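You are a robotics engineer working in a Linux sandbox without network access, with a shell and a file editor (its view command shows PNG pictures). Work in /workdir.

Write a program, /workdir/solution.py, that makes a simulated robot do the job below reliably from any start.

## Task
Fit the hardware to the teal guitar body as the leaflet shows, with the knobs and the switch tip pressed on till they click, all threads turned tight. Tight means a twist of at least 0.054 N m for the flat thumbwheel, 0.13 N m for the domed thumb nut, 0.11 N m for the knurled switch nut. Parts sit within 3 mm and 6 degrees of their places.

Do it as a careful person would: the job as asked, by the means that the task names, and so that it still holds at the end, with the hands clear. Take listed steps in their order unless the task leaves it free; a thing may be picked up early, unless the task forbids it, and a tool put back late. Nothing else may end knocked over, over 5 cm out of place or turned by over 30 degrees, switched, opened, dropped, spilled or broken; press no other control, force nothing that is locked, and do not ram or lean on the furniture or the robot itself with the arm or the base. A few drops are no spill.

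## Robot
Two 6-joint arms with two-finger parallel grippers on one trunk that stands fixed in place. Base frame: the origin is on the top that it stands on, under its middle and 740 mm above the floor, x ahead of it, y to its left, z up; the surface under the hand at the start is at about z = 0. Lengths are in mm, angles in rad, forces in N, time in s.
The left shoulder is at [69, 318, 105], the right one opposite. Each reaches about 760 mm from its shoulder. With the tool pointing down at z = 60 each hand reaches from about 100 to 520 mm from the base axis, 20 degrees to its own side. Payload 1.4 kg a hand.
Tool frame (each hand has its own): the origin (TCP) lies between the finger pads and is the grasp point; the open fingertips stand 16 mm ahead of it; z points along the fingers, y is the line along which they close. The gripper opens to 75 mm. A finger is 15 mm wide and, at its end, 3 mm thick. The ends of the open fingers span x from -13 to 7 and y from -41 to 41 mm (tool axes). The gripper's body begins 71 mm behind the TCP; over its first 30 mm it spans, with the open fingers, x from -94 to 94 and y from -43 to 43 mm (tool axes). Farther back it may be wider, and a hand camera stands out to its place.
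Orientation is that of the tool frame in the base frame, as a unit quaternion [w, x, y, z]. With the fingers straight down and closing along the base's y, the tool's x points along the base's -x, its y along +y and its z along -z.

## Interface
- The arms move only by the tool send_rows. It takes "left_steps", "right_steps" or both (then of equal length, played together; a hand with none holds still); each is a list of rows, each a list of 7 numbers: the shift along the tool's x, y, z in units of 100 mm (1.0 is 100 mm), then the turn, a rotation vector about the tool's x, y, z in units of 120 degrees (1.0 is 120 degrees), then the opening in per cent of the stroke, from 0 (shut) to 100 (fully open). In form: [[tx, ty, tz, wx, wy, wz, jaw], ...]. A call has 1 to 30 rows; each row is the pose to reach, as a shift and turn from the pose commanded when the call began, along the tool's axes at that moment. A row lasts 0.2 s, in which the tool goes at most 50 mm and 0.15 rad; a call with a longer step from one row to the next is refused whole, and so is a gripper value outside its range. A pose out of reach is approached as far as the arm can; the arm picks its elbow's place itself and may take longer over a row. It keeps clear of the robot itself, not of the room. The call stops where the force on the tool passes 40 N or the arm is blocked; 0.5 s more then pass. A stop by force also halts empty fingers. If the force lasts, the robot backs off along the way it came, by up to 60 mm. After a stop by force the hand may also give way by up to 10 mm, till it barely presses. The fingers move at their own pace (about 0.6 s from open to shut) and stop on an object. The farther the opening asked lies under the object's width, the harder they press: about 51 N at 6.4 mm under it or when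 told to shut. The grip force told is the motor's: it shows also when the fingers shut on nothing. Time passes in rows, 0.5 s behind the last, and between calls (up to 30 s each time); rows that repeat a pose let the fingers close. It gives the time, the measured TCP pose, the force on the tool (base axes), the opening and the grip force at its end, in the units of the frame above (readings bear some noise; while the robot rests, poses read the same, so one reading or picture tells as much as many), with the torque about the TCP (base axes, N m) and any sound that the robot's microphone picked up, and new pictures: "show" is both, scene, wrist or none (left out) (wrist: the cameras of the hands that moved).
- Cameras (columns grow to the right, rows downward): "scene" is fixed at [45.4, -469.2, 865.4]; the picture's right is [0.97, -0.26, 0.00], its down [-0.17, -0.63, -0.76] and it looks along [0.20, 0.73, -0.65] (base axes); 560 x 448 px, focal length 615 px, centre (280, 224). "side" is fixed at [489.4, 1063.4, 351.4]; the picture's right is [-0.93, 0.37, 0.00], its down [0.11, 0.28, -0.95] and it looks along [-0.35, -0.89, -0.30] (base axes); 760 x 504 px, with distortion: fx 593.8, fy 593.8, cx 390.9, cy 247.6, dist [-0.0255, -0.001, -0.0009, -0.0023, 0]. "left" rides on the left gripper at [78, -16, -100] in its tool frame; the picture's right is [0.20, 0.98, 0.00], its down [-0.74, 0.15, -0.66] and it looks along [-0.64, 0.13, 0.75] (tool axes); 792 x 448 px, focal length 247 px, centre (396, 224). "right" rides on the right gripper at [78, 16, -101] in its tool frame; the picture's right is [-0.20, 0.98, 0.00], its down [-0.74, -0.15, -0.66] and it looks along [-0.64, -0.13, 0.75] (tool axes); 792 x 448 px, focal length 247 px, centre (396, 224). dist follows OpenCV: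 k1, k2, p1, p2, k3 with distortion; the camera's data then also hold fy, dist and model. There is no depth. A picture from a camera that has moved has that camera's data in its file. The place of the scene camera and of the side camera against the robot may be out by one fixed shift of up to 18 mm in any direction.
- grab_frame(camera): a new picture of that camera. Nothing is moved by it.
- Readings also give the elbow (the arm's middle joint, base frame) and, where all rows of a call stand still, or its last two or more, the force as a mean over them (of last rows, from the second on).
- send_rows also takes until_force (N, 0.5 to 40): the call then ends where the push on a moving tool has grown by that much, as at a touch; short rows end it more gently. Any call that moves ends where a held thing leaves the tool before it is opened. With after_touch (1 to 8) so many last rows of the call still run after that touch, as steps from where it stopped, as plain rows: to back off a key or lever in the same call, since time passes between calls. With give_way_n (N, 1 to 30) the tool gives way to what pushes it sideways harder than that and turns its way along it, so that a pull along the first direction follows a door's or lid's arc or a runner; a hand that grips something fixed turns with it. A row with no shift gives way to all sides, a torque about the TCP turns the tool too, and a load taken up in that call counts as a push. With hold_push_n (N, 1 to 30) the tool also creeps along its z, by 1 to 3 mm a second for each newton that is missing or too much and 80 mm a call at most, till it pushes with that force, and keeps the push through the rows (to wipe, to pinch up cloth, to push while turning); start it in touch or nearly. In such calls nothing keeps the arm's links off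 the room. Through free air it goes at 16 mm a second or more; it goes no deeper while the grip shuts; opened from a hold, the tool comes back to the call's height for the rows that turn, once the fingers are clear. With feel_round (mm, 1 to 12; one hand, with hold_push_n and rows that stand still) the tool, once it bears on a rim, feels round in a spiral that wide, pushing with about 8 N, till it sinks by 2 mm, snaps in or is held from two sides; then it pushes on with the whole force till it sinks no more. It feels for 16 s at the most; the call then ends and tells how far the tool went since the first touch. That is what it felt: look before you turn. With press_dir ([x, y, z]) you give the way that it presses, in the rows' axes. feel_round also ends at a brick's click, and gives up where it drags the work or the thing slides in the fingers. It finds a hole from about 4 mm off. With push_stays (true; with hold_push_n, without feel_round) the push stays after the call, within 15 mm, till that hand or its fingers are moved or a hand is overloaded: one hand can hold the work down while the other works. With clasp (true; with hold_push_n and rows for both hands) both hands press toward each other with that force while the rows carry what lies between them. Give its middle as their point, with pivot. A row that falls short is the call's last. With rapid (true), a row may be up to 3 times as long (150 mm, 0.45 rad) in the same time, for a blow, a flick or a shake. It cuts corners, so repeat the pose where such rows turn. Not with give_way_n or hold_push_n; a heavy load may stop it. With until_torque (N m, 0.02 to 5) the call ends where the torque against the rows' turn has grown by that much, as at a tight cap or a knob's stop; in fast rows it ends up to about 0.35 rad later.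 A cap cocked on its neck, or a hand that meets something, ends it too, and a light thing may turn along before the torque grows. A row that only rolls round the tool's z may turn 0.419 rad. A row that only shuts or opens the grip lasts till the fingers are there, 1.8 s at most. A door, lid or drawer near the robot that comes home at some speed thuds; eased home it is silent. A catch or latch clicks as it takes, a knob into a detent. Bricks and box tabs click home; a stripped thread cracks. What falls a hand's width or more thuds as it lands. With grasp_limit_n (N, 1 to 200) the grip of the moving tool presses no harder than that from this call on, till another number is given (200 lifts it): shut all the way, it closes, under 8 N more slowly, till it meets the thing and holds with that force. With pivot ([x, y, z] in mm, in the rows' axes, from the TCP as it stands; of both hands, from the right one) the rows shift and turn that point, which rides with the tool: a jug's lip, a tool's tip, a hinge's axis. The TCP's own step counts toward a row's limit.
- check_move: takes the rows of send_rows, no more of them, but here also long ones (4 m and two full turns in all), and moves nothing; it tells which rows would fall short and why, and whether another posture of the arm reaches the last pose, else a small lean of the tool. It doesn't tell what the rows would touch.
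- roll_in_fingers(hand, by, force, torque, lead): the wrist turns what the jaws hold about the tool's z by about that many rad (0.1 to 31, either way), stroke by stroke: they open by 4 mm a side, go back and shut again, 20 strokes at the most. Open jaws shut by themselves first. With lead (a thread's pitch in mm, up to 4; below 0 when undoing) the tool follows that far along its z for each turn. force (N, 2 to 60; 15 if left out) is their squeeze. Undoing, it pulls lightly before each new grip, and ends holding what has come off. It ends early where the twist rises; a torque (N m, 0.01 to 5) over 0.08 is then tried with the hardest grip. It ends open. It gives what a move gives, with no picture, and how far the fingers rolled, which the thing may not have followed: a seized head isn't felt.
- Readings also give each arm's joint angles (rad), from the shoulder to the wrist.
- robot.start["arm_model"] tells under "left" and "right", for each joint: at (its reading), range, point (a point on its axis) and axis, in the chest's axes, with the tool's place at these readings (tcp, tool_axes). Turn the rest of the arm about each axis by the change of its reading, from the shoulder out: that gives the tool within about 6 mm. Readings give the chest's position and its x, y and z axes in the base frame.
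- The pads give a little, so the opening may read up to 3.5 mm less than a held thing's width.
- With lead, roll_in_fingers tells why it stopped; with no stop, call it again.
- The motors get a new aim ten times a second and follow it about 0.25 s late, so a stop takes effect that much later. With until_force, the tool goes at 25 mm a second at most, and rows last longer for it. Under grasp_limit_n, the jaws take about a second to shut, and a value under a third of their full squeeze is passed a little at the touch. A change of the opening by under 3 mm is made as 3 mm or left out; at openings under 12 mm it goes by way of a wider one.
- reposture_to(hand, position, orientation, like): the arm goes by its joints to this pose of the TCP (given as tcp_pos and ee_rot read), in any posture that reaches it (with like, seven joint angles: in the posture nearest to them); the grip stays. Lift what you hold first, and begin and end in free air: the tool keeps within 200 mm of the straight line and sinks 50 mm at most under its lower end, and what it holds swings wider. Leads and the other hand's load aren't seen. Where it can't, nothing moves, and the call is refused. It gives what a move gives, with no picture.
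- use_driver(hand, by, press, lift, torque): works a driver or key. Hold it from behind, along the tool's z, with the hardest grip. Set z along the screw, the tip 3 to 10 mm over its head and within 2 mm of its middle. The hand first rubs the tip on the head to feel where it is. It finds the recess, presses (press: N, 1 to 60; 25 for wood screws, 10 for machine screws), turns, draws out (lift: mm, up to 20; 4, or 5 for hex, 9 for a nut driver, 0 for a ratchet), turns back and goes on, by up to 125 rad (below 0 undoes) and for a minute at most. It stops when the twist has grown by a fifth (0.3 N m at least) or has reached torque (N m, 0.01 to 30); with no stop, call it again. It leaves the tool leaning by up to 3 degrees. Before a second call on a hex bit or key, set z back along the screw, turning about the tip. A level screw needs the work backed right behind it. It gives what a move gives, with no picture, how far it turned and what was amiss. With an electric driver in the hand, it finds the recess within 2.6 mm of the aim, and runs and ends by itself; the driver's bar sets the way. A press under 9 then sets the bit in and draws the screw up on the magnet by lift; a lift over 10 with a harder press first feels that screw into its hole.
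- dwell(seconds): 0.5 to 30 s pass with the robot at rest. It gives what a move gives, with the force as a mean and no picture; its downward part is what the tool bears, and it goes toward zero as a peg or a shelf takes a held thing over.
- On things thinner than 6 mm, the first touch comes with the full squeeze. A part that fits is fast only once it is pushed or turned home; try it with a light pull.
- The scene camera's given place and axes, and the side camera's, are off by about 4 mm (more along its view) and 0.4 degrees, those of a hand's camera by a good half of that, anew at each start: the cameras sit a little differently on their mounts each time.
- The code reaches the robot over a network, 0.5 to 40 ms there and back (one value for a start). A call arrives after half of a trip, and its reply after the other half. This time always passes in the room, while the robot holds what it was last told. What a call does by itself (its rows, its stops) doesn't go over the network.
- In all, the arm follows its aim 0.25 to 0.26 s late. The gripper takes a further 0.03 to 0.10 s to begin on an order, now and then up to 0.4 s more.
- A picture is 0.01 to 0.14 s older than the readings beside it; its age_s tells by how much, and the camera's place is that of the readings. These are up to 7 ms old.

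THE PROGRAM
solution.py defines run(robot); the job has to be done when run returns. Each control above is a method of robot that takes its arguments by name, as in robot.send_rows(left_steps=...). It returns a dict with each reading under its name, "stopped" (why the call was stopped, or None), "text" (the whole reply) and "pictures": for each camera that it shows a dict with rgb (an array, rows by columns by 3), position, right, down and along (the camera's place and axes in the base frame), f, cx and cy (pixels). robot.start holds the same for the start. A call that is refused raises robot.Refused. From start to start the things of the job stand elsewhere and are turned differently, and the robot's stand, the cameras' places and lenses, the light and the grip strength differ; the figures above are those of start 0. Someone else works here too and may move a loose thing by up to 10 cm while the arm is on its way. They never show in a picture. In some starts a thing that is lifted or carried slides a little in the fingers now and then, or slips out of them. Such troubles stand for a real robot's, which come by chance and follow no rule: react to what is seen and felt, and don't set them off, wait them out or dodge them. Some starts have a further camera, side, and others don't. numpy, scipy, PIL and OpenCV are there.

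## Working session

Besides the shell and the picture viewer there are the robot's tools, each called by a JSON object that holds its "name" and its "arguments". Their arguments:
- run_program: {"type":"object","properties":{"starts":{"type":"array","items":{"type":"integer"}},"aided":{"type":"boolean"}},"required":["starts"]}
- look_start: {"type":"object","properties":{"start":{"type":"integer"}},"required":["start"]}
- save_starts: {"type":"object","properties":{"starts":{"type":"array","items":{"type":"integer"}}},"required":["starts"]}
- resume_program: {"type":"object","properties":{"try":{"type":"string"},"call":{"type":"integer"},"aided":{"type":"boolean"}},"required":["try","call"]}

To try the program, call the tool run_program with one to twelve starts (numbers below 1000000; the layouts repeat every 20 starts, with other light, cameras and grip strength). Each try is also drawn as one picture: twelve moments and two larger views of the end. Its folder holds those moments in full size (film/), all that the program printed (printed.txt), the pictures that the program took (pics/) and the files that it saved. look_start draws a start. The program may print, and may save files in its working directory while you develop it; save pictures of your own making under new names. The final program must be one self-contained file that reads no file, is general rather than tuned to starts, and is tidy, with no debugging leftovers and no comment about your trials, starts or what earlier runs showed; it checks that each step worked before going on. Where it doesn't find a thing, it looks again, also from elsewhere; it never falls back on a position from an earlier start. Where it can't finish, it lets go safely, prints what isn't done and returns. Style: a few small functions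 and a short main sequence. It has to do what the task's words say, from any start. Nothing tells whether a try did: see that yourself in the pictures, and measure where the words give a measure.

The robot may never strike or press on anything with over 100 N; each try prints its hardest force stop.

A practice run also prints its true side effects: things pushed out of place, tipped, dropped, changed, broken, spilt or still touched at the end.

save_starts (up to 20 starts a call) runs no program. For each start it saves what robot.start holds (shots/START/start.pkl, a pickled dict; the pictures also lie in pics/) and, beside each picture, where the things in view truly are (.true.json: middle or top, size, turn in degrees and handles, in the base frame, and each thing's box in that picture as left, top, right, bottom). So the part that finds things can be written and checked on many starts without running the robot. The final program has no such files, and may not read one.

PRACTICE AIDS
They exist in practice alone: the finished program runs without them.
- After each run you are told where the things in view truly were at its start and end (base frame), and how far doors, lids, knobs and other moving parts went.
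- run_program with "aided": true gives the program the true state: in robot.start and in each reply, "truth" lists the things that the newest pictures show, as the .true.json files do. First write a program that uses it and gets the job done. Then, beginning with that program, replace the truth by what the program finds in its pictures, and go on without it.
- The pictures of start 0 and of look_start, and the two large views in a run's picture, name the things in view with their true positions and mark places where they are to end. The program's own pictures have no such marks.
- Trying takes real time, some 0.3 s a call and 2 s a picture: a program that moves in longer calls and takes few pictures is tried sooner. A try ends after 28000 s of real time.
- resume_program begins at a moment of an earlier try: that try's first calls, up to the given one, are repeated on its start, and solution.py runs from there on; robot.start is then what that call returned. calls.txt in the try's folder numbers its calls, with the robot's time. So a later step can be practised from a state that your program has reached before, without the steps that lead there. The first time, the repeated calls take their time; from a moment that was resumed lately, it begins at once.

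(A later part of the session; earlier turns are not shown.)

```bash
cd /workdir && cat src/30* src/40*
```

```text
# ------------------------------------------------------------------ fitting shapes to pictures

def teal(colour):
    return (colour[..., 1] - colour[..., 0]) / (colour[..., 1] + colour[..., 0] + 20)


def sample(image, pixels):
    grid = np.asarray(pixels, np.float32).reshape(-1, np.shape(pixels)[-2], 2)
    values = cv2.remap(image, grid, None, cv2.INTER_LINEAR, borderMode=cv2.BORDER_REPLICATE)
    return values.reshape(np.shape(pixels)[:-1] + image.shape[2:])


def tones(colour):
    """Brightness, warmth (red to blue) and greenness of colours, as logarithms."""
    mix = np.float32([[0.3, 0.5, 0.2], [1, 0, -1], [-0.5, 1, -0.5]])
    return np.log(colour + np.float32(12)) @ mix.T


def grain(image, faint):
    """The direction of the edges in an image, as complex numbers of twice its angle and a size up to 1."""
    down, across = (cv2.Sobel(image, cv2.CV_32F, *order, scale=1 / 8).reshape(*image.shape[:2], -1)
                    for order in ((0, 1), (1, 0)))
    return ((across + 1j * down) ** 2).sum(2) / ((across ** 2 + down ** 2).sum(2) + faint ** 2)


def colour_grain(image):
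    return grain(tones(image) * np.float32([1, 1.5, 1.5]), 0.025)


@dataclass
class Fit:
    pose: np.ndarray        # in the camera's frame
    weight: np.ndarray      # what the edges tell about a twist of that pose
    edges: int              # points of the outline that lie on an edge
    support: float          # their share of the visible outline


class View:
    """A picture of a hand camera, with the pose of the camera."""

    def __init__(self, picture, arm):
        self.image = cv2.GaussianBlur(picture['rgb'].astype(np.float32), (0, 0), 0.6)
        self.focal, self.centre = picture['f'], np.array([picture['cx'], picture['cy']]) - 0.5
        self.joints, self.gap, self.camera = arm.joints, arm.gap, arm.hand @ arm.mount
        self.hidden = np.zeros(self.image.shape[:2], np.uint8)
        self.hidden[300:, 170:620] = 1
        self.hide(fingers(self.gap), inv(arm.mount))

    def grain(self):
        lines = colour_grain(self.image)
        return np.dstack([lines.real, lines.imag])

    def bench_tones(self):
        colours = tones(self.image[:200:4, ::4]).reshape(-1, 3)
        wooden = (colours[:, 1] > 0.1) & (colours[:, 2] < 0.1)
        return np.median(colours[wooden] if wooden.any() else colours, axis=0)

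    def project(self, pose, points):
        points = apply(pose, points)
        return points[..., :2] / np.maximum(points[..., 2:], 5) * self.focal + self.centre

    def hull(self, pose, points):
        return cv2.convexHull(np.round(self.project(pose, points)).astype(np.int32))

    def hide(self, shape, pose):
        for solid in shape:
            cv2.fillConvexPoly(self.hidden, self.hull(pose, solid), 1)
            cv2.polylines(self.hidden, [self.hull(pose, solid)], True, 1, 5)

    def shows(self, pixels):
        inside = ((pixels > 3) & (pixels < np.array(self.hidden.shape[::-1]) - 4)).all(-1)
        column, row = np.moveaxis(np.where(inside[..., None], pixels + 0.5, 0).astype(int), -1, 0)
        return inside & (self.hidden[row, column] == 0)

    def outline(self, shape, pose, screens=()):
        """Visible points on a shape's outlines, and their outward normals in the picture."""
        heights = np.full(self.hidden.shape, -1e3, np.float32)
        for solid in sorted([*shape, *screens], key=lambda points: points[:, 2].max()):
            if np.ptp(solid[:, 2]) > 0 and apply(pose, solid)[:, 2].min() > 10:
                cv2.fillConvexPoly(heights, self.hull(pose, solid), solid[:, 2].max())
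        found = [np.zeros((0, 6))]
        for solid in shape:
            if apply(pose, solid)[:, 2].min() > 10:
                pixels = self.project(pose, solid)
                start = cv2.convexHull(pixels.astype(np.float32), returnPoints=False).ravel()
                end = np.roll(start, -1)
                side = pixels[end] - pixels[start]
                length = norm(side, axis=1) + 1e-9
                along = np.arange(1, min(length.sum(), 3000), 2.0)
                k = np.searchsorted(np.cumsum(length), along)
                share = 1 - (np.cumsum(length)[k] - along) / length[k]
                points = solid[start[k]] + share[:, None] * (solid[end[k]] - solid[start[k]])
                normals = side[k, ::-1] * [1, -1] / length[k, None]
                found.append(np.c_[points, normals, np.full(len(k), solid[:, 2].max())])
        points, normals, top = np.split(np.vstack(found), [3, 5], axis=1)
        pixels = self.project(pose, points)
        seen = np.flatnonzero(self.shows(pixels))
        outer, inner = (heights[tuple(np.round(pixels[seen] + step * normals[seen]).astype(int).T[::-1])]
                        for step in (2.5, -1.5))
        seen = seen[(outer < points[seen, 2] + 0.5) & (inner < top[seen, 0] + 0.1)]
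        return points[seen], normals[seen]

    def edges(self, pixels, normals, reach, on_teal):
        """How far along each normal the likeliest edge lies, and how strong it is."""
        steps = np.arange(-reach - 3, reach + 3.1, 0.5)
        line, across = pixels[:, None] + steps[:, None] * normals[:, None], normals[:, None, ::-1] * [1, -1]
        colours = sum(sample(self.image, line + side * across) for side in (-1, 0, 1)) / 3
        slope = norm(colours[:, 6:-4] - colours[:, 4:-6], axis=2)
        inner, outer, steps = colours[:, 1:-9], colours[:, 9:-1], steps[5:-5]
        strength = slope / np.sqrt(20 + (inner + outer).mean(2) / 2)
        if on_teal:
            strength *= np.clip((teal(outer) - teal(inner)) / 0.15, 0, 1) * np.clip(teal(outer) / 0.1 + 0.5, 0, 1)
            strength *= np.clip((0.12 - teal(inner)) / 0.1, 0, 1)
        peaks = (slope[:, 1:-1] >= slope[:, 2:]) & (slope[:, 1:-1] > slope[:, :-2])
        strength = strength[:, 1:-1] * peaks * np.exp(-(steps[1:-1] / reach) ** 2)
        row, best = np.arange(len(pixels)), strength.argmax(1)
        left, middle, right = (slope[row, best + k] for k in range(3))
        return steps[best + 1] + 0.25 * (left - right) / np.minimum(left - 2 * middle + right, -1e-6), strength[row, best]

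    def fit(self, shape, guess, doubt, reaches=(4, 3, 2, 2), screens=(), on_teal=False, start=None):
        """Move a shape from a guessed pose, no further than doubt suggests, onto the picture's edges."""
        pose = guess if start is None else start
        for reach in reaches:
            points, normals = self.outline(shape, pose, screens)
            if len(points) < 6:
                return Fit(pose, np.zeros((6, 6)), 0, 0.0)
            pixels = self.project(pose, points)
            offset, strength = self.edges(pixels, normals, reach, on_teal)
            goal, trust = (pixels * normals).sum(1) + offset, np.clip(strength / 0.6 - 0.5, 0, 1)
            for _ in range(3):
                seen = apply(pose, points)
                error = goal - (self.project(pose, points) * normals).sum(1)
                pull = np.c_[normals, -(normals * seen[:, :2]).sum(1) / seen[:, 2]] * self.focal / seen[:, 2:]
                pull = pull @ pose[:3, :3]
                slopes = np.c_[pull, np.cross(points, pull)]
                weights = trust / (1 + (4 * error / reach) ** 2) / (reach / 2) ** 2
                weight = slopes.T @ (slopes * weights[:, None])
                away = untwist(inv(guess) @ pose) / doubt ** 2
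                pose = pose @ twist(np.linalg.solve(weight + np.diag(doubt ** -2), slopes.T @ (weights * error) - away))
        hits = trust * (abs(error) < 0.9)
        return Fit(pose, weight, int(hits.sum()), hits.mean())

    def agreement(self, shape, pose, screens=()):
        """How well the picture's edges run along each point of a shape's outlines, from -1 to 1."""
        points, normals = self.outline(shape, pose, screens)
        if len(points) < 4:
            return np.zeros(1)
        pixels, expected = self.project(pose, points), (normals @ [1, -1j]) ** 2
        return np.max([(sample(self.grain, pixels + side * normals) @ [1, 1j] * expected).real for side in (-0.5, 0.5)], 0)

    def snap(self, kind, pose, xs, ys):
        """A part's pose, shifted within its own plane to where its outlines best match the picture."""
        points, normals = self.outline(kind.shape, pose)
        if len(points) < 4:
            return pose
        shifts = np.array(list(itertools.product(xs, ys, [0])))
        pixels = self.project(pose, points + shifts[:, None])
        match = (sample(self.grain, pixels) @ [1, 1j] * (normals @ [1, -1j]) ** 2).real * self.shows(pixels)
        return pose @ shift(*shifts[match.mean(1).argmax()])

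    def likeness(self, kind, pose):
        """How much a part at a pose looks like the picture, up to 1."""
        whole = self.agreement(kind.shape, pose).mean()
        return min(whole, self.agreement(kind.marks, pose, kind.solids).mean() + 0.25) if kind.marks else whole

    def from_above(self, plane, xs, ys):
        """The picture, redrawn on a grid in a plane; and where that is seen."""
        grid = np.stack(np.broadcast_arrays(xs[:, None], ys[None], 0), -1)
        pixels = self.project(inv(self.camera) @ plane, grid)
        return sample(self.image, pixels), self.shows(pixels)


# ------------------------------------------------------------------ arms

JOINTS = [0, 1, 3, 4, 5, 6]
STROKE = 75.0
ROW_UNITS = np.r_[[100] * 3, rad([120] * 3)]
TRAVEL_HEIGHT = 110.0
LINK_MASSES = np.array([0, 1.5, 1.0, 0.5, 0.4, 0.8])
# Joint offsets, sag per N m, the hand's seat and the arm's foot, as far as they are likely to be off.
LIKELY_ERRORS = np.r_[rad([2] * 6), rad([0.3] * 6), spread(0.5, 0.5, 0.5, 0.3, 0.3), spread(0.5, 0.5, 0.5, 0.1, 0.1)]


def squared(pose):
    """The pose with exactly square axes."""
    left, _, right = np.linalg.svd(pose[:3, :3])
    return np.block([[left @ right, pose[:3, 3:]], [pose[3]]])


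class Arm:
    """One arm. Its poses are true ones: the errors of its readings are allowed for."""

    def __init__(self, robot, side):
        self.robot, self.side, self.reply = robot, side, robot.start
        model, chest = robot.start['arm_model'][side], np.array(robot.start['chest position'])
        self.zero, self.limits, self.pivots, self.axes = (np.array(model[key], float)[JOINTS]
                                                          for key in ('at', 'range', 'point', 'axis'))
        self.pivots += chest
        self.flange = shift(*model['tcp'] + chest)
        self.flange[:3, :3] = np.transpose(model['tool_axes'])
        self.flange = squared(self.flange) @ inv(TCP)
        picture = robot.start['pictures'][side]
        camera = shift(*picture['position'])
        camera[:3, :3] = np.c_[picture['right'], picture['down'], picture['along']]
        self.mount = inv(self.reading) @ squared(camera)
        self.errors = np.zeros(len(LIKELY_ERRORS))
        self.opening, self.partner, self.clicked = STROKE, None, False
        self.table = 0.0    # the height at which its fingertips meet the bench
        self.load = None    # the part that it holds, in the hand's frame

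    joints = property(lambda self: np.array(self.reply[self.side + '_joint angles'])[JOINTS])
    gap = property(lambda self: self.reply[self.side + '_finger_gap'])
    force = property(lambda self: np.array(self.reply[self.side + '_contact_force']))
    reading = property(lambda self: self.chain(self.joints)[0])
    hand = property(lambda self: self.hand_at(self.joints))
    foot = property(lambda self: self.pivots[0, :2])

    def chain(self, joints):
        """The hand's pose, the joints' axes and points on them, as the robot reckons them."""
        pose, axes, pivots = np.eye(4), [], []
        for angle, axis, pivot in zip(joints - self.zero, self.axes, self.pivots):
            axes.append(pose[:3, :3] @ axis)
            pivots.append(apply(pose, pivot))
            step = twist([0, 0, 0, *axis * angle])
            step[:3, 3] = pivot - step[:3, :3] @ pivot
            pose = pose @ step
        return pose @ self.flange, np.array(axes), np.array(pivots)

    def hand_at(self, joints):
        offsets, sag, seat, foot = self.errors.reshape(4, 6)
        pose, axes, pivots = self.chain(joints)
        centres = (pivots + np.vstack([pivots[1:], apply(pose, [-10, 0, 75])])) / 2
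        levers = np.triu(np.ones((6, 6))) * LINK_MASSES
        moments = levers @ centres - levers.sum(1)[:, None] * pivots
        torques = (axes * np.cross(moments, [0, 0, -9.81e-3])).sum(1)
        pose = self.chain(joints + offsets + sag * torques)[0] @ twist(seat)
        return shift(*self.foot) @ twist(foot) @ shift(*-self.foot) @ pose

    def joints_for(self, goal, margin=0.0):
        """Joint readings that put the hand at a pose, or None if it is out of reach."""
        if norm(goal[:2, 3] - self.foot) > 680:
            return None
        out = bearing(goal[:2, 3] - self.foot)
        roll = (bearing(goal[:3, 0]) - out + 180) % 360 - 180
        joints = np.array([rad(out) * self.axes[0, 2], 0.5, 1.4, 1.2, 1.57, rad(roll) * np.sign(self.axes[5, 2])])
        for _ in range(25):
            pose, (_, axes, pivots) = self.hand_at(joints), self.chain(joints)
            error = np.r_[goal[:3, 3] - pose[:3, 3], 200 * untwist(goal @ inv(pose))[3:]]
            if norm(error) < 0.05:
                inside = (joints > self.limits[:, 0] + margin) & (joints < self.limits[:, 1] - margin)
                return joints if inside.all() and joints[2] > 0.25 else None
            slopes = np.c_[np.cross(axes, pose[:3, 3] - pivots), 200 * axes].T
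            step = np.linalg.solve(slopes.T @ slopes + 10 * np.eye(6), slopes.T @ error)
            joints = joints + step / max(1, abs(step).max() / 0.4)
        return None

    def leaning(self, goal, degrees):
        """The pose leant outward, about its own origin, by so many degrees."""
        out = rad(bearing(goal[:2, 3] - self.foot))
        return shift(*goal[:3, 3]) @ turn(degrees, (np.sin(out), -np.cos(out), 0)) @ shift(*-goal[:3, 3]) @ goal

    def rows(self, start, poses):
        return [[*map(float, untwist(inv(start @ TCP) @ pose @ TCP) / ROW_UNITS), self.opening / STROKE * 100]
                for pose in poses]

    def play(self, waypoints, step=47, **options):
        """Command straight lines through poses, given as the robot reckons them, in rows no longer than step.
        The arm keeps its present lag."""
        poses = [self.reading]
        for waypoint in waypoints:
            poses += line(poses[-1], waypoint, step, 0.42 if options.get('rapid') else 0.14)
        for first in range(0, len(poses) - 1, 30):
            rows = self.rows(poses[first], poses[first + 1:first + 31])
            self.reply = self.robot.send_rows(**{self.side + '_steps': rows}, **options)
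            self.clicked |= any(sound in self.reply['text'] for sound in ('snap', 'click'))
            if self.reply['stopped'] and 'until_torque' in options and 'torque' in self.reply['stopped']:
                return
            if self.reply['stopped']:
                raise Trouble(f"the {self.side} hand {self.reply['stopped']}")

    def solve(self, goal):
        joints = self.joints_for(goal)
        if joints is None:
            raise Trouble('a pose is out of reach')
        return joints

    def reckoned(self, goal):
        return self.chain(self.solve(goal))[0]

    def move(self, *goals, step=30, **options):
        """Go through poses in straight lines."""
        self.play([self.reckoned(goal) for goal in goals], step, **options)

    def slant(self, goal):
        """A small turn of every joint that raises the hand 9 mm over a pose, and tilts it as little as that allows."""
        joints = self.solve(goal)
        pose, axes, pivots = self.chain(joints)
        tilts = np.array(list(itertools.product(span(4), repeat=3)))
        slopes = np.c_[np.cross(axes, pose[:3, 3] - pivots), axes].T
        turns = np.linalg.solve(slopes, np.c_[np.zeros_like(tilts) + [0, 0, 9], rad(tilts)].T).T
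        beyond = np.maximum(self.limits[:, 0] - joints - 3 * turns, joints + 3 * turns - self.limits[:, 1]).max(1)
        merit = np.minimum(np.degrees(abs(turns)).min(1), 0.8) - norm(tilts, axis=1) / 20 - 9 * np.maximum(beyond + 0.02, 0)
        return turns[merit.argmax()]

    def steer(self, aim, sight):
        """Come down on a pose from above. Every joint keeps turning one way, so that its friction stays the same,
        and the aim is corrected by sight on the way."""
        slant = self.slant(aim())
        self.swing(self.solve(aim()) + 3 * slant)
        for share, rows in ((2, 2), (1, 4), (0.35, 4), (0, 3)):
            route = np.linspace(self.joints, self.solve(aim()) + share * slant, rows + 1)
            self.play([self.chain(joints)[0] for joints in route[1:]])
            if 0 < share < 2:
                sight()
        log('    off', show(inv(aim()) @ self.hand))

    def allows(self, *goals):
        """Whether the robot would go through these poses, after rising over the first."""
        over = self.chain(self.aloft(shift(z=TRAVEL_HEIGHT - goals[0][2, 3]) @ goals[0]))[0]
        rows = self.rows(self.reading, [over, *map(self.reckoned, goals)])
        text = self.robot.check_move(**{self.side + '_steps': rows})['text']
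        if 'every row' not in text: log('    check', text[:110])
        return 'every row is in reach' in text or 'the other arm' in text

    def set_fingers(self, opening):
        self.opening = opening
        self.play([self.reading])

    def bearing_down(self, force):
        return dict(hold_push_n=force, press_dir=(-(self.hand @ TCP)[2, :3]).tolist())

    def press(self, force, rows):
        """Sink till the hand bears down with a force."""
        self.play([self.reading] * rows, **self.bearing_down(force))

    def swing(self, joints):
        """Go by the joints, without dipping on the way."""
        start, poses = self.joints, [self.reading]
        low, high = self.chain(start)[0], self.chain(joints)[0]
        route = []
        for share in np.linspace(0, 1, 121)[1:]:
            between = start + share * (joints - start)
            pose = self.chain(between)[0]
            dip = low[2, 3] + share * (high[2, 3] - low[2, 3]) - pose[2, 3]
            between[1] -= max(dip, 0) / max(norm(pose[:2, 3] - self.foot), 150)
            route.append(self.chain(between)[0])
        for pose, following in zip(route, route[1:]):
            if len(line(poses[-1], following, 45, 0.138)) > 1:
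                poses.append(pose)
        self.play(poses[1:] + [high])

    def rise(self, height=TRAVEL_HEIGHT):
        """Go straight up to a height, and then lean as much as the reach takes."""
        if self.hand[2, 3] < height - 10:
            self.swing(self.aloft(shift(z=height - self.hand[2, 3]) @ self.hand))

    def park(self):
        """Leave the middle of the bench to the other arm."""
        if self.hand[1, 3] / self.foot[1] < 0.85:
            self.rise()
            self.swing(self.aloft(shift(*self.foot + [280, 0], TRAVEL_HEIGHT)))

    def travel(self, joints):
        """Swing through free air, with the other arm out of the way."""
        self.partner.park()
        self.rise()
        self.swing(joints)

    def go_over(self, goal):
        self.travel(self.aloft(shift(z=TRAVEL_HEIGHT - goal[2, 3]) @ goal))

    def aloft(self, goal):
        """Joints that hold the hand at or over a pose, leaning as much as that takes."""
        for lean in range(0, 50, 4):
            joints = self.joints_for(self.leaning(goal, lean), 0.04)
            if joints is not None:
                return joints
        raise Trouble('a pose is out of reach')

    def look(self):
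        return View(self.robot.grab_frame(camera=self.side)['pictures'][self.side], self)
```

```bash
cd /workdir && cat src/50* src/60* src/70*
```

```text
# ------------------------------------------------------------------ the body, and calibration by it

def spot_body(view):
    """A rough pose of the body, from its bare cavities in the teal top; and how well they match."""
    xs, ys = np.arange(0, 760, 2.0), np.arange(-560, 560, 2.0)
    colour, seen = view.from_above(shift(z=BODY_HEIGHT), xs, ys)
    top = (np.clip(teal(colour) / 0.1, -1, 1) * seen).astype(np.float32)
    best = (-1, None)
    for yaw in range(-42, 43, 6):
        holes = np.zeros((181, 181), np.uint8)
        for cavity in CAVITIES:
            cv2.fillConvexPoly(holes, np.round(apply(turn(yaw), cavity)[:, 1::-1] / 2 + 90).astype(np.int32), 1)
        rim = cv2.dilate(holes, np.ones((13, 13))) - holes
        match = cv2.filter2D(top, -1, np.float32(rim / rim.sum() - holes / holes.sum()) / 2)
        i, j = np.unravel_index(match.argmax(), match.shape)
        best = max(best, (match[i, j], shift(xs[i], ys[j], BODY_HEIGHT) @ turn(yaw)), key=lambda pair: pair[0])
    return best


def fit_bare_body(view, rough):
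    guess, doubt = inv(view.camera) @ rough, spread(15, 15, 15, 5, 5)
    first = view.fit(CAVITIES, guess, doubt, (12, 9, 7, 5, 4), PEGS, on_teal=True)
    return view.fit(CAVITIES + PEGS, guess, doubt, (4, 3, 3, 2, 2), on_teal=True, start=first.pose)


def seat_camera(arm, views):
    """Find where the camera sits on the hand, from the fingers in its pictures."""
    mounts = []
    for view in views:
        masked, view.hidden = view.hidden, np.zeros_like(view.hidden)
        view.hidden[270:] = 1
        fit = view.fit(fingers(view.gap), inv(arm.mount), spread(3, 3, 3, 0.01, 0.01), (8, 6, 4, 3, 2, 2))
        mounts.append(inv(fit.pose)[:3, 3])
        view.hidden = masked
    arm.mount[:3, 3] = np.median(mounts, axis=0)


def calibrate(arms, sights, body):
    """Find the arms' errors and the body's pose, from (arm, view, fit) of the body."""
    def unpack(values):
        for arm, errors in zip(arms, values[4:].reshape(len(arms), -1)):
            arm.errors = errors * LIKELY_ERRORS
        return shift(values[0], values[1], BODY_HEIGHT + values[2]) @ turn(values[3])

    def misfits(values):
        placed = unpack(values)
        return np.array([scale @ untwist(inv(fit.pose) @ inv(arm.hand_at(view.joints) @ arm.mount) @ placed)
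                         for (arm, view, fit), scale in zip(sights, scales)])

    play = np.diag(spread(0.7, 0.7, 0.7, 0.2, 0.2) ** 2)
    scales = [inv(np.linalg.cholesky(play + inv(fit.weight + 1e-6 * np.eye(6)))) for _, _, fit in sights]
    values = np.r_[body[:2, 3], 0, bearing(body[:3, 0]), np.zeros(len(arms) * len(LIKELY_ERRORS))]
    prior = np.r_[0, 0, 1, 0, np.ones(len(values) - 4)]
    for tolerance in (1000, 30, 8, 4):
        misfit = misfits(values)
        slopes = np.array([(misfits(values + step) - misfit).ravel() * 100 for step in np.eye(len(values)) / 100])
        weights = np.repeat(1 / (1 + (norm(misfit, axis=1) / tolerance) ** 2), 6)
        values -= np.linalg.solve(slopes * weights @ slopes.T + np.diag(prior), slopes * weights @ misfit.ravel() + prior * values)
    return unpack(values)


def look_from(arm, radius, out, roll, height=TRAVEL_HEIGHT + 10):
    """A view from a place given by its distance and direction from the arm's foot."""
    arm.travel(arm.aloft(shift(*arm.foot, height) @ turn(out) @ shift(radius) @ turn(roll)))
    return arm.look()


def sight_body(view):
    match, rough = spot_body(view)
    fit = fit_bare_body(view, rough)
    return fit if match > 0.3 and fit.support > 0.55 and fit.edges > 150 else None


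def find_body(arms):
    """Look for the body with one hand after the other, and return its rough pose."""
    for out, arm in itertools.product((-40, -10, -65), arms):
        view = look_from(arm, 270, out * np.sign(arm.foot[1]), 0)
        fit = sight_body(view)
        if fit:
            return view.camera @ fit.pose
    raise Trouble('the teal body was not found')


def study_body(arms, body):
    """Look at the body from several sides with each hand, and calibrate the arms by it."""
    sights = []
    for arm in arms:
        middle, views = apply(body, [-10, -10, 0])[:2] - arm.foot, []
        for roll, back in ((-95, 30), (-50, 40), (0, 130), (0, 20), (50, 40), (95, 30)):
            place = middle - apply(turn(bearing(middle) + roll), [back, 0, 0])[:2]
            views.append(look_from(arm, min(norm(place), 460), bearing(place), roll))
        seat_camera(arm, views)
        fits = [(arm, view, sight_body(view)) for view in views]
        sights += [sight for sight in fits if sight[2]]
    return calibrate(arms, sights, body)


# ------------------------------------------------------------------ finding loose parts

CELL = 1.25


@functools.lru_cache(None)
def stencil(kind, yaw):
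    """The grain of a part's face."""
    half = int(np.hypot(*kind.size[:2]) / 2 / CELL) + 4
    image = np.zeros((4 * (2 * half + 1),) * 2, np.float32)
    for k, outline in enumerate(kind.face):
        corners = (apply(turn(yaw), outline)[:, 1::-1] / CELL + half) * 4 + 1.5
        cv2.fillConvexPoly(image, np.round(corners * 16).astype(np.int32), 0 if k else 1, shift=4)
    lines = grain(cv2.resize(cv2.GaussianBlur(image, (0, 0), 1.5), None, fx=0.25, fy=0.25, interpolation=cv2.INTER_AREA), 0.3)
    return lines / abs(lines).sum()


def likely_places(view, kind, area, reach):
    """Poses within reach of a level frame's origin at which a kind's face matches the view best."""
    xs, ys = (span(half, CELL) for half in reach)
    colour, seen = view.from_above(area @ shift(z=kind.face[0][0, 2]), xs, ys)
    lines = colour_grain(colour) * cv2.erode(seen.astype(np.uint8), np.ones((3, 3)))
    yaws = [0] if kind.round else range(0, 180, 4)
    size = [cv2.getOptimalDFTSize(n) for n in lines.shape]
    spectrum, matches = fft.fft2(lines.astype(np.complex64), size), []
    for yaw in yaws:
        half = len(stencil(kind, yaw)) // 2
        match = fft.ifft2(spectrum * fft.fft2(stencil(kind, yaw).astype(np.complex64), size).conj()).real
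        matches.append(np.roll(match, (half, half), (0, 1))[:len(xs), :len(ys)])
    best, which = np.max(matches, axis=0), np.argmax(matches, axis=0)
    peaks = np.argwhere((best == cv2.dilate(best, np.ones((9, 9)))) & (best > 0.4))
    peaks = sorted(peaks, key=lambda peak: -best[tuple(peak)])[:12 if kind.round else 5]
    return [area @ shift(xs[i], ys[j]) @ turn(yaws[which[i, j]]) for i, j in peaks]


@dataclass(eq=False)
class Part:
    kind: Kind
    pose: np.ndarray
    score: float = 1.0

    place = property(lambda self: self.pose[:2, 3])
    top = property(lambda self: self.pose[2, 3] + self.kind.size[2])
    shape = property(lambda self: [apply(self.pose, solid) for solid in self.kind.shape])

    def distance(self, points):
        """How far points lie from it, as seen from above."""
        local = abs(apply(inv(self.pose), points)[..., :2])
        half = np.array(self.kind.size[:2]) / 2
        return norm(local, axis=-1) - half[0] if self.kind.round else norm(np.maximum(local - half, 0), axis=-1)


def has_finish(view, kind, pose):
    """Whether a thing has a part's colour, and bare bench round it."""
    height = kind.face[0][0, 2]
    rim = kind.footprint(4)
    rim[:, 2] = np.where(rim[:, :2] @ inv(pose)[:2, 3] < 0, height, 0)
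    face = kind.face[0] * [*(1 - 3.6 / np.ptp(kind.face[0], axis=0)[:2]), 1]
    rim, face = (view.project(pose, np.vstack([loop, (loop + np.roll(loop, 1, 0)) / 2])) for loop in (rim, face))
    if view.shows(face).mean() < 0.7 or view.shows(rim).mean() < 0.3:
        return False
    rim, face = (tones(sample(view.image, pixels[view.shows(pixels)])) for pixels in (rim, face))
    contrast = np.median(face, 0) - np.median(rim, 0)
    wooden = (abs(rim - view.bench_tones) < [0.8, 0.3, 0.09]).all(1).mean()
    return wooden > 0.6 and (contrast > kind.finish[0]).all() and (contrast < kind.finish[1]).all()


def matches(view, kind, area, reach):
    """Things in an area that have the outlines of a kind of part."""
    for rough in likely_places(view, kind, area, reach):
        pose = view.fit(kind.shape, inv(view.camera) @ rough, spread(2, 2, 0.7, 0.2, 2), (3, 2, 2)).pose
        yield Part(kind, view.camera @ pose, view.likeness(kind, pose))


def parts_in(view, kinds):
    """The parts that a view shows standing on the bench."""
    area = shift(*view.camera[:2, 3]) @ turn(bearing(view.camera[:3, 2])) @ shift(150)
    return [part for kind in kinds for part in matches(view, kind, area, (160, 280))
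            if part.score > 0.62 and has_finish(view, kind, inv(view.camera) @ part.pose)]


def sift(sightings):
    """One part for each thing that was seen, the likeliest first. Big parts rule out small ones in their place."""
    def evidence(part):
        return sum(other.score ** 8 for other in sightings
                   if other.kind is part.kind and norm(other.place - part.place) < 12) ** 0.125 + part.score

    parts = []
    for part in sorted(sightings, key=lambda part: -evidence(part) - 0.2 * np.log(np.prod(part.kind.size))):
        if all(other.distance(part.pose[:3, 3]) > 8 and part.distance(other.pose[:3, 3]) > 8 for other in parts):
            parts.append(part)
    return sorted(parts, key=lambda part: -evidence(part))


# ------------------------------------------------------------------ fetching parts

# Where the left hand looks for parts from: distance and direction from the arm's foot, and roll.
STATIONS = [(300, 0, -90), (250, -15, -90), (250, -45, -45), (200, -60, -45), (200, -45, 0), (380, -25, 0), (250, -15, 45),
            (230, 5, 45), (250, 30, 45), (350, 30, 45), (400, 15, 0), (200, 45, -45)]
HOVER = 36.0


@dataclass
class Bench:
    """What is known of the workplace."""
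    arms: list
    body: np.ndarray
    loose: list = field(default_factory=list)    # parts that lie about
    fitted: list = field(default_factory=list)   # parts in their places, in the body's frame

    def from_body(self, points):
        """How far points lie from the body, as seen from above."""
        flat = apply(inv(self.body), points).reshape(-1, 3)
        return np.reshape([-cv2.pointPolygonTest(BODY_OUTLINE, (x, y), True) for x, y, _ in flat], np.shape(points)[:-1])

    def room(self, hand, opening, but=None):
        """The least distance between a hand and the things round it."""
        corners = [(x, side * (opening / 2 + y), z) for side in (1, -1) for front, back, inner, outer, z in FINGER_CUTS
                   for x, y in ((front, inner), (front, outer), (back, inner))]
        corners = np.reshape(corners, (2, 3, 3, 3))
        points = np.concatenate([corners[:, k] + share * (corners[:, k + 1] - corners[:, k])
                                 for k in (0, 1) for share in (0, 0.33, 0.66)]).reshape(-1, 3)
        points = apply(hand, np.vstack([points, [(x, y, 86) for x in (-94, 94) for y in (-45, 45)]]))
        things = [part for part in self.loose if part is not but]
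        x, y, _ = apply(inv(self.body), points).T
        gaps = [np.maximum(168 + 0.58 * points[:, 2] - x, y - 335)]
        if hand[2, 3] > BODY_HEIGHT - 10:
            pegs = [Part(TIP, shift(*at, 8)) for at in [SWITCH, *POSTS, *STUDS, *NECK_POTS, *TAIL_POTS]]
            things += [Part(part.kind, self.body @ part.pose) for part in self.fitted + pegs]
        else:
            gaps.append(np.maximum(self.from_body(points), points[:, 2] - BODY_HEIGHT))
        return np.min(gaps + [np.maximum(part.distance(points), points[:, 2] - part.top) for part in things])

    def note(self, sightings):
        """Add parts that were seen to the known ones."""
        self.loose = sift(sightings + self.loose)
        for part in self.loose:
            part.pose = upright(part.pose)


def survey(bench, kinds, round_number=0):
    """Look over the bench for parts; every round looks from other places."""
    arm, sightings = bench.arms[0], []
    arm.opening = STROKE
    for radius, out, roll in STATIONS:
        view = look_from(arm, radius + 25 * np.sin(2 * round_number), out + 9 * np.sin(round_number), roll)
        sightings += parts_in(view, kinds)
    bench.loose = [part for part in bench.loose if part.kind not in kinds]
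    bench.note(sightings)


def find(bench, kind):
    for round_number in range(1, 5):
        for part in bench.loose:
            if part.kind is kind:
                return part
        survey(bench, KINDS, round_number)
    raise Trouble(f'the {kind.name} was not found')


def opening_for(kind):
    return kind.size[1] + 14


def least_lean(arm, hand, most):
    """The leans, outward or inward, at which the arm gets at a pose and over it, smallest first."""
    inward = norm(hand[:2, 3] - arm.foot) < 280
    for lean in range(0, most + 1, 6 if inward else 4):
        goal = arm.leaning(hand, -lean if inward else lean)
        if all(arm.joints_for(shift(z=height) @ goal, 0.03) is not None for height in (HOVER, 0)):
            yield lean, goal
            if not inward:
                return


def choose_grip(bench, arm, part, lean=0, strictly=False):
    """The best pose of the hand for taking a part, with the fingertips level with its foot; or None.
    The hand is tipped back by lean; unless strictly so, it leans on as far as the reach takes."""
    kind, choices = part.kind, []
    places = (0, -25, 25) if kind.size[0] > 3 * kind.size[1] else (0,)
    for roll, along in itertools.product(range(0, 360, 15 if kind.round else 180), places):
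        level = part.pose @ shift(along) @ turn(roll)
        away = abs((bearing(level[:3, 0]) - bearing(part.place - arm.foot) + 180) % 360 - 180)
        for extra, hand in least_lean(arm, level @ leant(lean), 0 if strictly else 36) if away < 118 else ():
            sideways = np.degrees(np.arcsin(abs(hand[2, 1])))
            crowding = max(0, 7 - bench.room(hand, opening_for(kind), part))
            choices.append((extra + (3 if kind.round else 0.5) * sideways + 4 * crowding + abs(along) / 4 + away / 60, hand))
    for cost, hand in sorted(choices, key=lambda choice: choice[0])[:4 if strictly else None]:
        if (cost < 18 or not strictly) and arm.allows(shift(z=HOVER) @ hand, hand):
            return hand
    return None


def see_standing(view, part, reach):
    """Bring up to date where a part stands, given its height."""
    kind = part.kind
    rough = view.snap(kind, inv(view.camera) @ part.pose, span(reach), span(reach))
    fit = view.fit(kind.shape, rough, spread(1, 1, 0.01, 0.01, 0.01 if kind.round else 2), (3, 2, 2))
    log('    part', show(view.camera @ fit.pose), 'like %.2f' % view.likeness(kind, fit.pose))
    if view.likeness(kind, fit.pose) < 0.4:
        raise Trouble(f'the {kind.name} is no longer where it was')
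    part.pose = upright(view.camera @ fit.pose)


def spot_again(bench, view, part):
    """Look for a part where it was last seen; if it has gone, note where it may be now."""
    kind, height = part.kind, part.pose[2, 3]
    near = [seen for seen in matches(view, kind, shift(*part.pose[:3, 3]), (75, 75))
            if norm(seen.place - part.place) < 20 and seen.score > 0.5]
    if not near:
        bench.note(parts_in(view, [kind]))
        raise Trouble(f'the {kind.name} is no longer where it was')
    best = max(near, key=lambda seen: seen.score).pose
    turned = 0 if kind.round else (bearing(best[:3, 0]) - bearing(part.pose[:3, 0]) + 90) % 180 - 90
    log('    spot', show(best), 'score %.2f moved' % max(seen.score for seen in near), best[:2, 3] - part.place, turned)
    part.pose = shift(*best[:2, 3], height) @ turn(bearing(part.pose[:3, 0]) + turned)


def lowest_tip(arm):
    return apply(arm.hand, [(x, y * arm.gap / 2, 0) for x in (-6, 6) for y in (-1, 1)])[:, 2].min()


def land_round(bench, arm, part, grip):
    """Set the open fingertips down on both sides of a part, on what it stands on."""
    kind, level = part.kind, part.pose[2, 3]
    arm.move(shift(z=HOVER) @ part.pose @ grip)
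    view = arm.look()
    spot_again(bench, view, part)
    sightline = part.pose[:3, 3] - view.camera[:3, 3]
    for _ in range(4):
        arm.move(shift(z=max(kind.size[2] + 2, 14)) @ part.pose @ grip, step=10)
        arm.move(shift(z=6) @ part.pose @ grip, step=6)
        arm.press(3, 5)
        if lowest_tip(arm) > level + 5:
            arm.press(3, 5)
        landed = lowest_tip(arm) < level + 7
        if landed:
            part.pose[:3, 3] += sightline * (lowest_tip(arm) - part.pose[2, 3]) / sightline[2]
        see_standing(arm.look(), part, 6)
        off = (inv(part.pose @ grip) @ arm.hand)[:2, 3]
        log('    landed', landed, off)
        if landed and norm(off) < (3.5 if kind.round else 5):
            return
    raise Trouble(f'the fingers do not get round the {kind.name}')


def take(bench, arm, part, hand):
    """Pick a part up, and measure how it lies in the hand."""
    kind, grip, on_bench = part.kind, inv(part.pose) @ hand, part.pose[2, 3] < BODY_HEIGHT / 2
    arm.opening = opening_for(kind)
    arm.go_over(hand)
    bench.loose.remove(part)
    if on_bench:
        part.pose[2, 3] = arm.table
    land_round(bench, arm, part, grip)
    if on_bench:
        arm.table = (arm.table + part.pose[2, 3]) / 2
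    raised = shift(z=kind.grip) @ arm.hand
    for _ in range(3):
        if raised[2, 3] - arm.hand[2, 3] > 1.2:
            arm.move(raised, step=5)
    held = inv(arm.hand) @ part.pose
    arm.set_fingers(0)
    if abs(arm.gap + 1.5 - kind.size[1]) > 3.5:
        raise Trouble(f'the fingers missed the {kind.name}')
    if kind.grip:
        arm.press(3, 3)
        log('    raised', held[2, 3], (inv(arm.hand) @ part.pose)[2, 3])
        held[2, 3] = (inv(arm.hand) @ part.pose)[2, 3]
    held = shift(y=-held[1, 3]) @ held @ turn(-bearing(held[:3, 0]) if kind.round else 0)
    arm.load = Part(kind, held)
    arm.move(shift(z=HOVER) @ arm.hand)
    see_load(arm, arm.look())


def see_load(arm, view):
    """Bring up to date how a part lies in the hand. It can only have shifted along the pads."""
    load = arm.load
    rough = view.snap(load.kind, inv(arm.mount) @ load.pose, span(2.5), span(0.5))
    fit = view.fit(load.kind.shape, rough, spread(1, 0.25, 0.01, 0.01, 0.01 if load.kind.round else 2), (3, 2, 2))
    log('    held', load.pose[:3, 3], show(arm.mount @ fit.pose), 'like %.2f sup %.2f' % (view.likeness(load.kind, fit.pose), fit.support))
    load.pose = arm.mount @ fit.pose


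def let_go(arm, opening):
    arm.load = None
    arm.set_fingers(opening)
    arm.swing(arm.aloft(shift(z=30) @ arm.hand))


def free_spots(bench, kind, arms):
    """Poses on the bench with room for a part, in easy reach of some arms; the best first."""
    poses = np.array([shift(x, y) @ turn(yaw) for x in range(110, 420, 20) for y in range(-140, 600, 20)
                      if np.hypot(x, y) > 135 and all(200 < norm(arm.foot - [x, y]) < 425 for arm in arms)
                      for yaw in range(0, 360, 30)])
    rims = kind.footprint()[::3] @ poses[:, :3, :3].transpose(0, 2, 1) + poses[:, None, :3, 3]
    free = np.min([bench.from_body(rims), *(part.distance(rims) for part in bench.loose)], axis=(0, 2))
    farthest = np.max([norm(poses[:, :2, 3] - arm.foot, axis=1) for arm in arms], axis=0)
    return poses[[k for k in np.argsort(farthest / 20 - np.minimum(free, 35)) if free[k] > 12]]


def hand_over(bench, giver, taker, lean=0):
    """Stand a held part on a free spot of the bench, from which an arm can take it well."""
    kind, held = giver.load.kind, giver.load.pose
    for pose in free_spots(bench, kind, (giver, taker)):
        hand, part = pose @ inv(held), Part(kind, pose.copy())
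        if (all(giver.joints_for(shift(z=height) @ hand, 0.05) is not None for height in (HOVER, 0))
                and bench.room(hand, opening_for(kind)) > 10 and giver.allows(shift(z=HOVER) @ hand, hand)
                and choose_grip(bench, taker, part, lean, True) is not None):
            giver.go_over(hand)
            giver.move(shift(z=HOVER) @ hand, shift(z=10 + giver.table) @ hand)
            giver.press(3, 6)
            part.pose[:2, 3] = (giver.hand @ held)[:2, 3]
            bench.loose.insert(0, part)
            return let_go(giver, kind.size[1] + 9)
    raise Trouble('there is no free spot on the bench')


def fetch(bench, arm, kind, lean):
    """Get a part into a hand that is tipped back by lean, by way of a better spot if need be."""
    for _ in range(3):
        part = find(bench, kind)
        hand = choose_grip(bench, arm, part, lean, True)
        if hand is not None:
            return take(bench, arm, part, hand)
        giver = min(bench.arms, key=lambda other: norm(other.foot - part.place))
        hand = choose_grip(bench, giver, part)
        if hand is None:
            bench.loose.remove(part)
            break
        take(bench, giver, part, hand)
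        hand_over(bench, giver, arm, lean)
    raise Trouble(f'the {kind.name} is out of reach')
```

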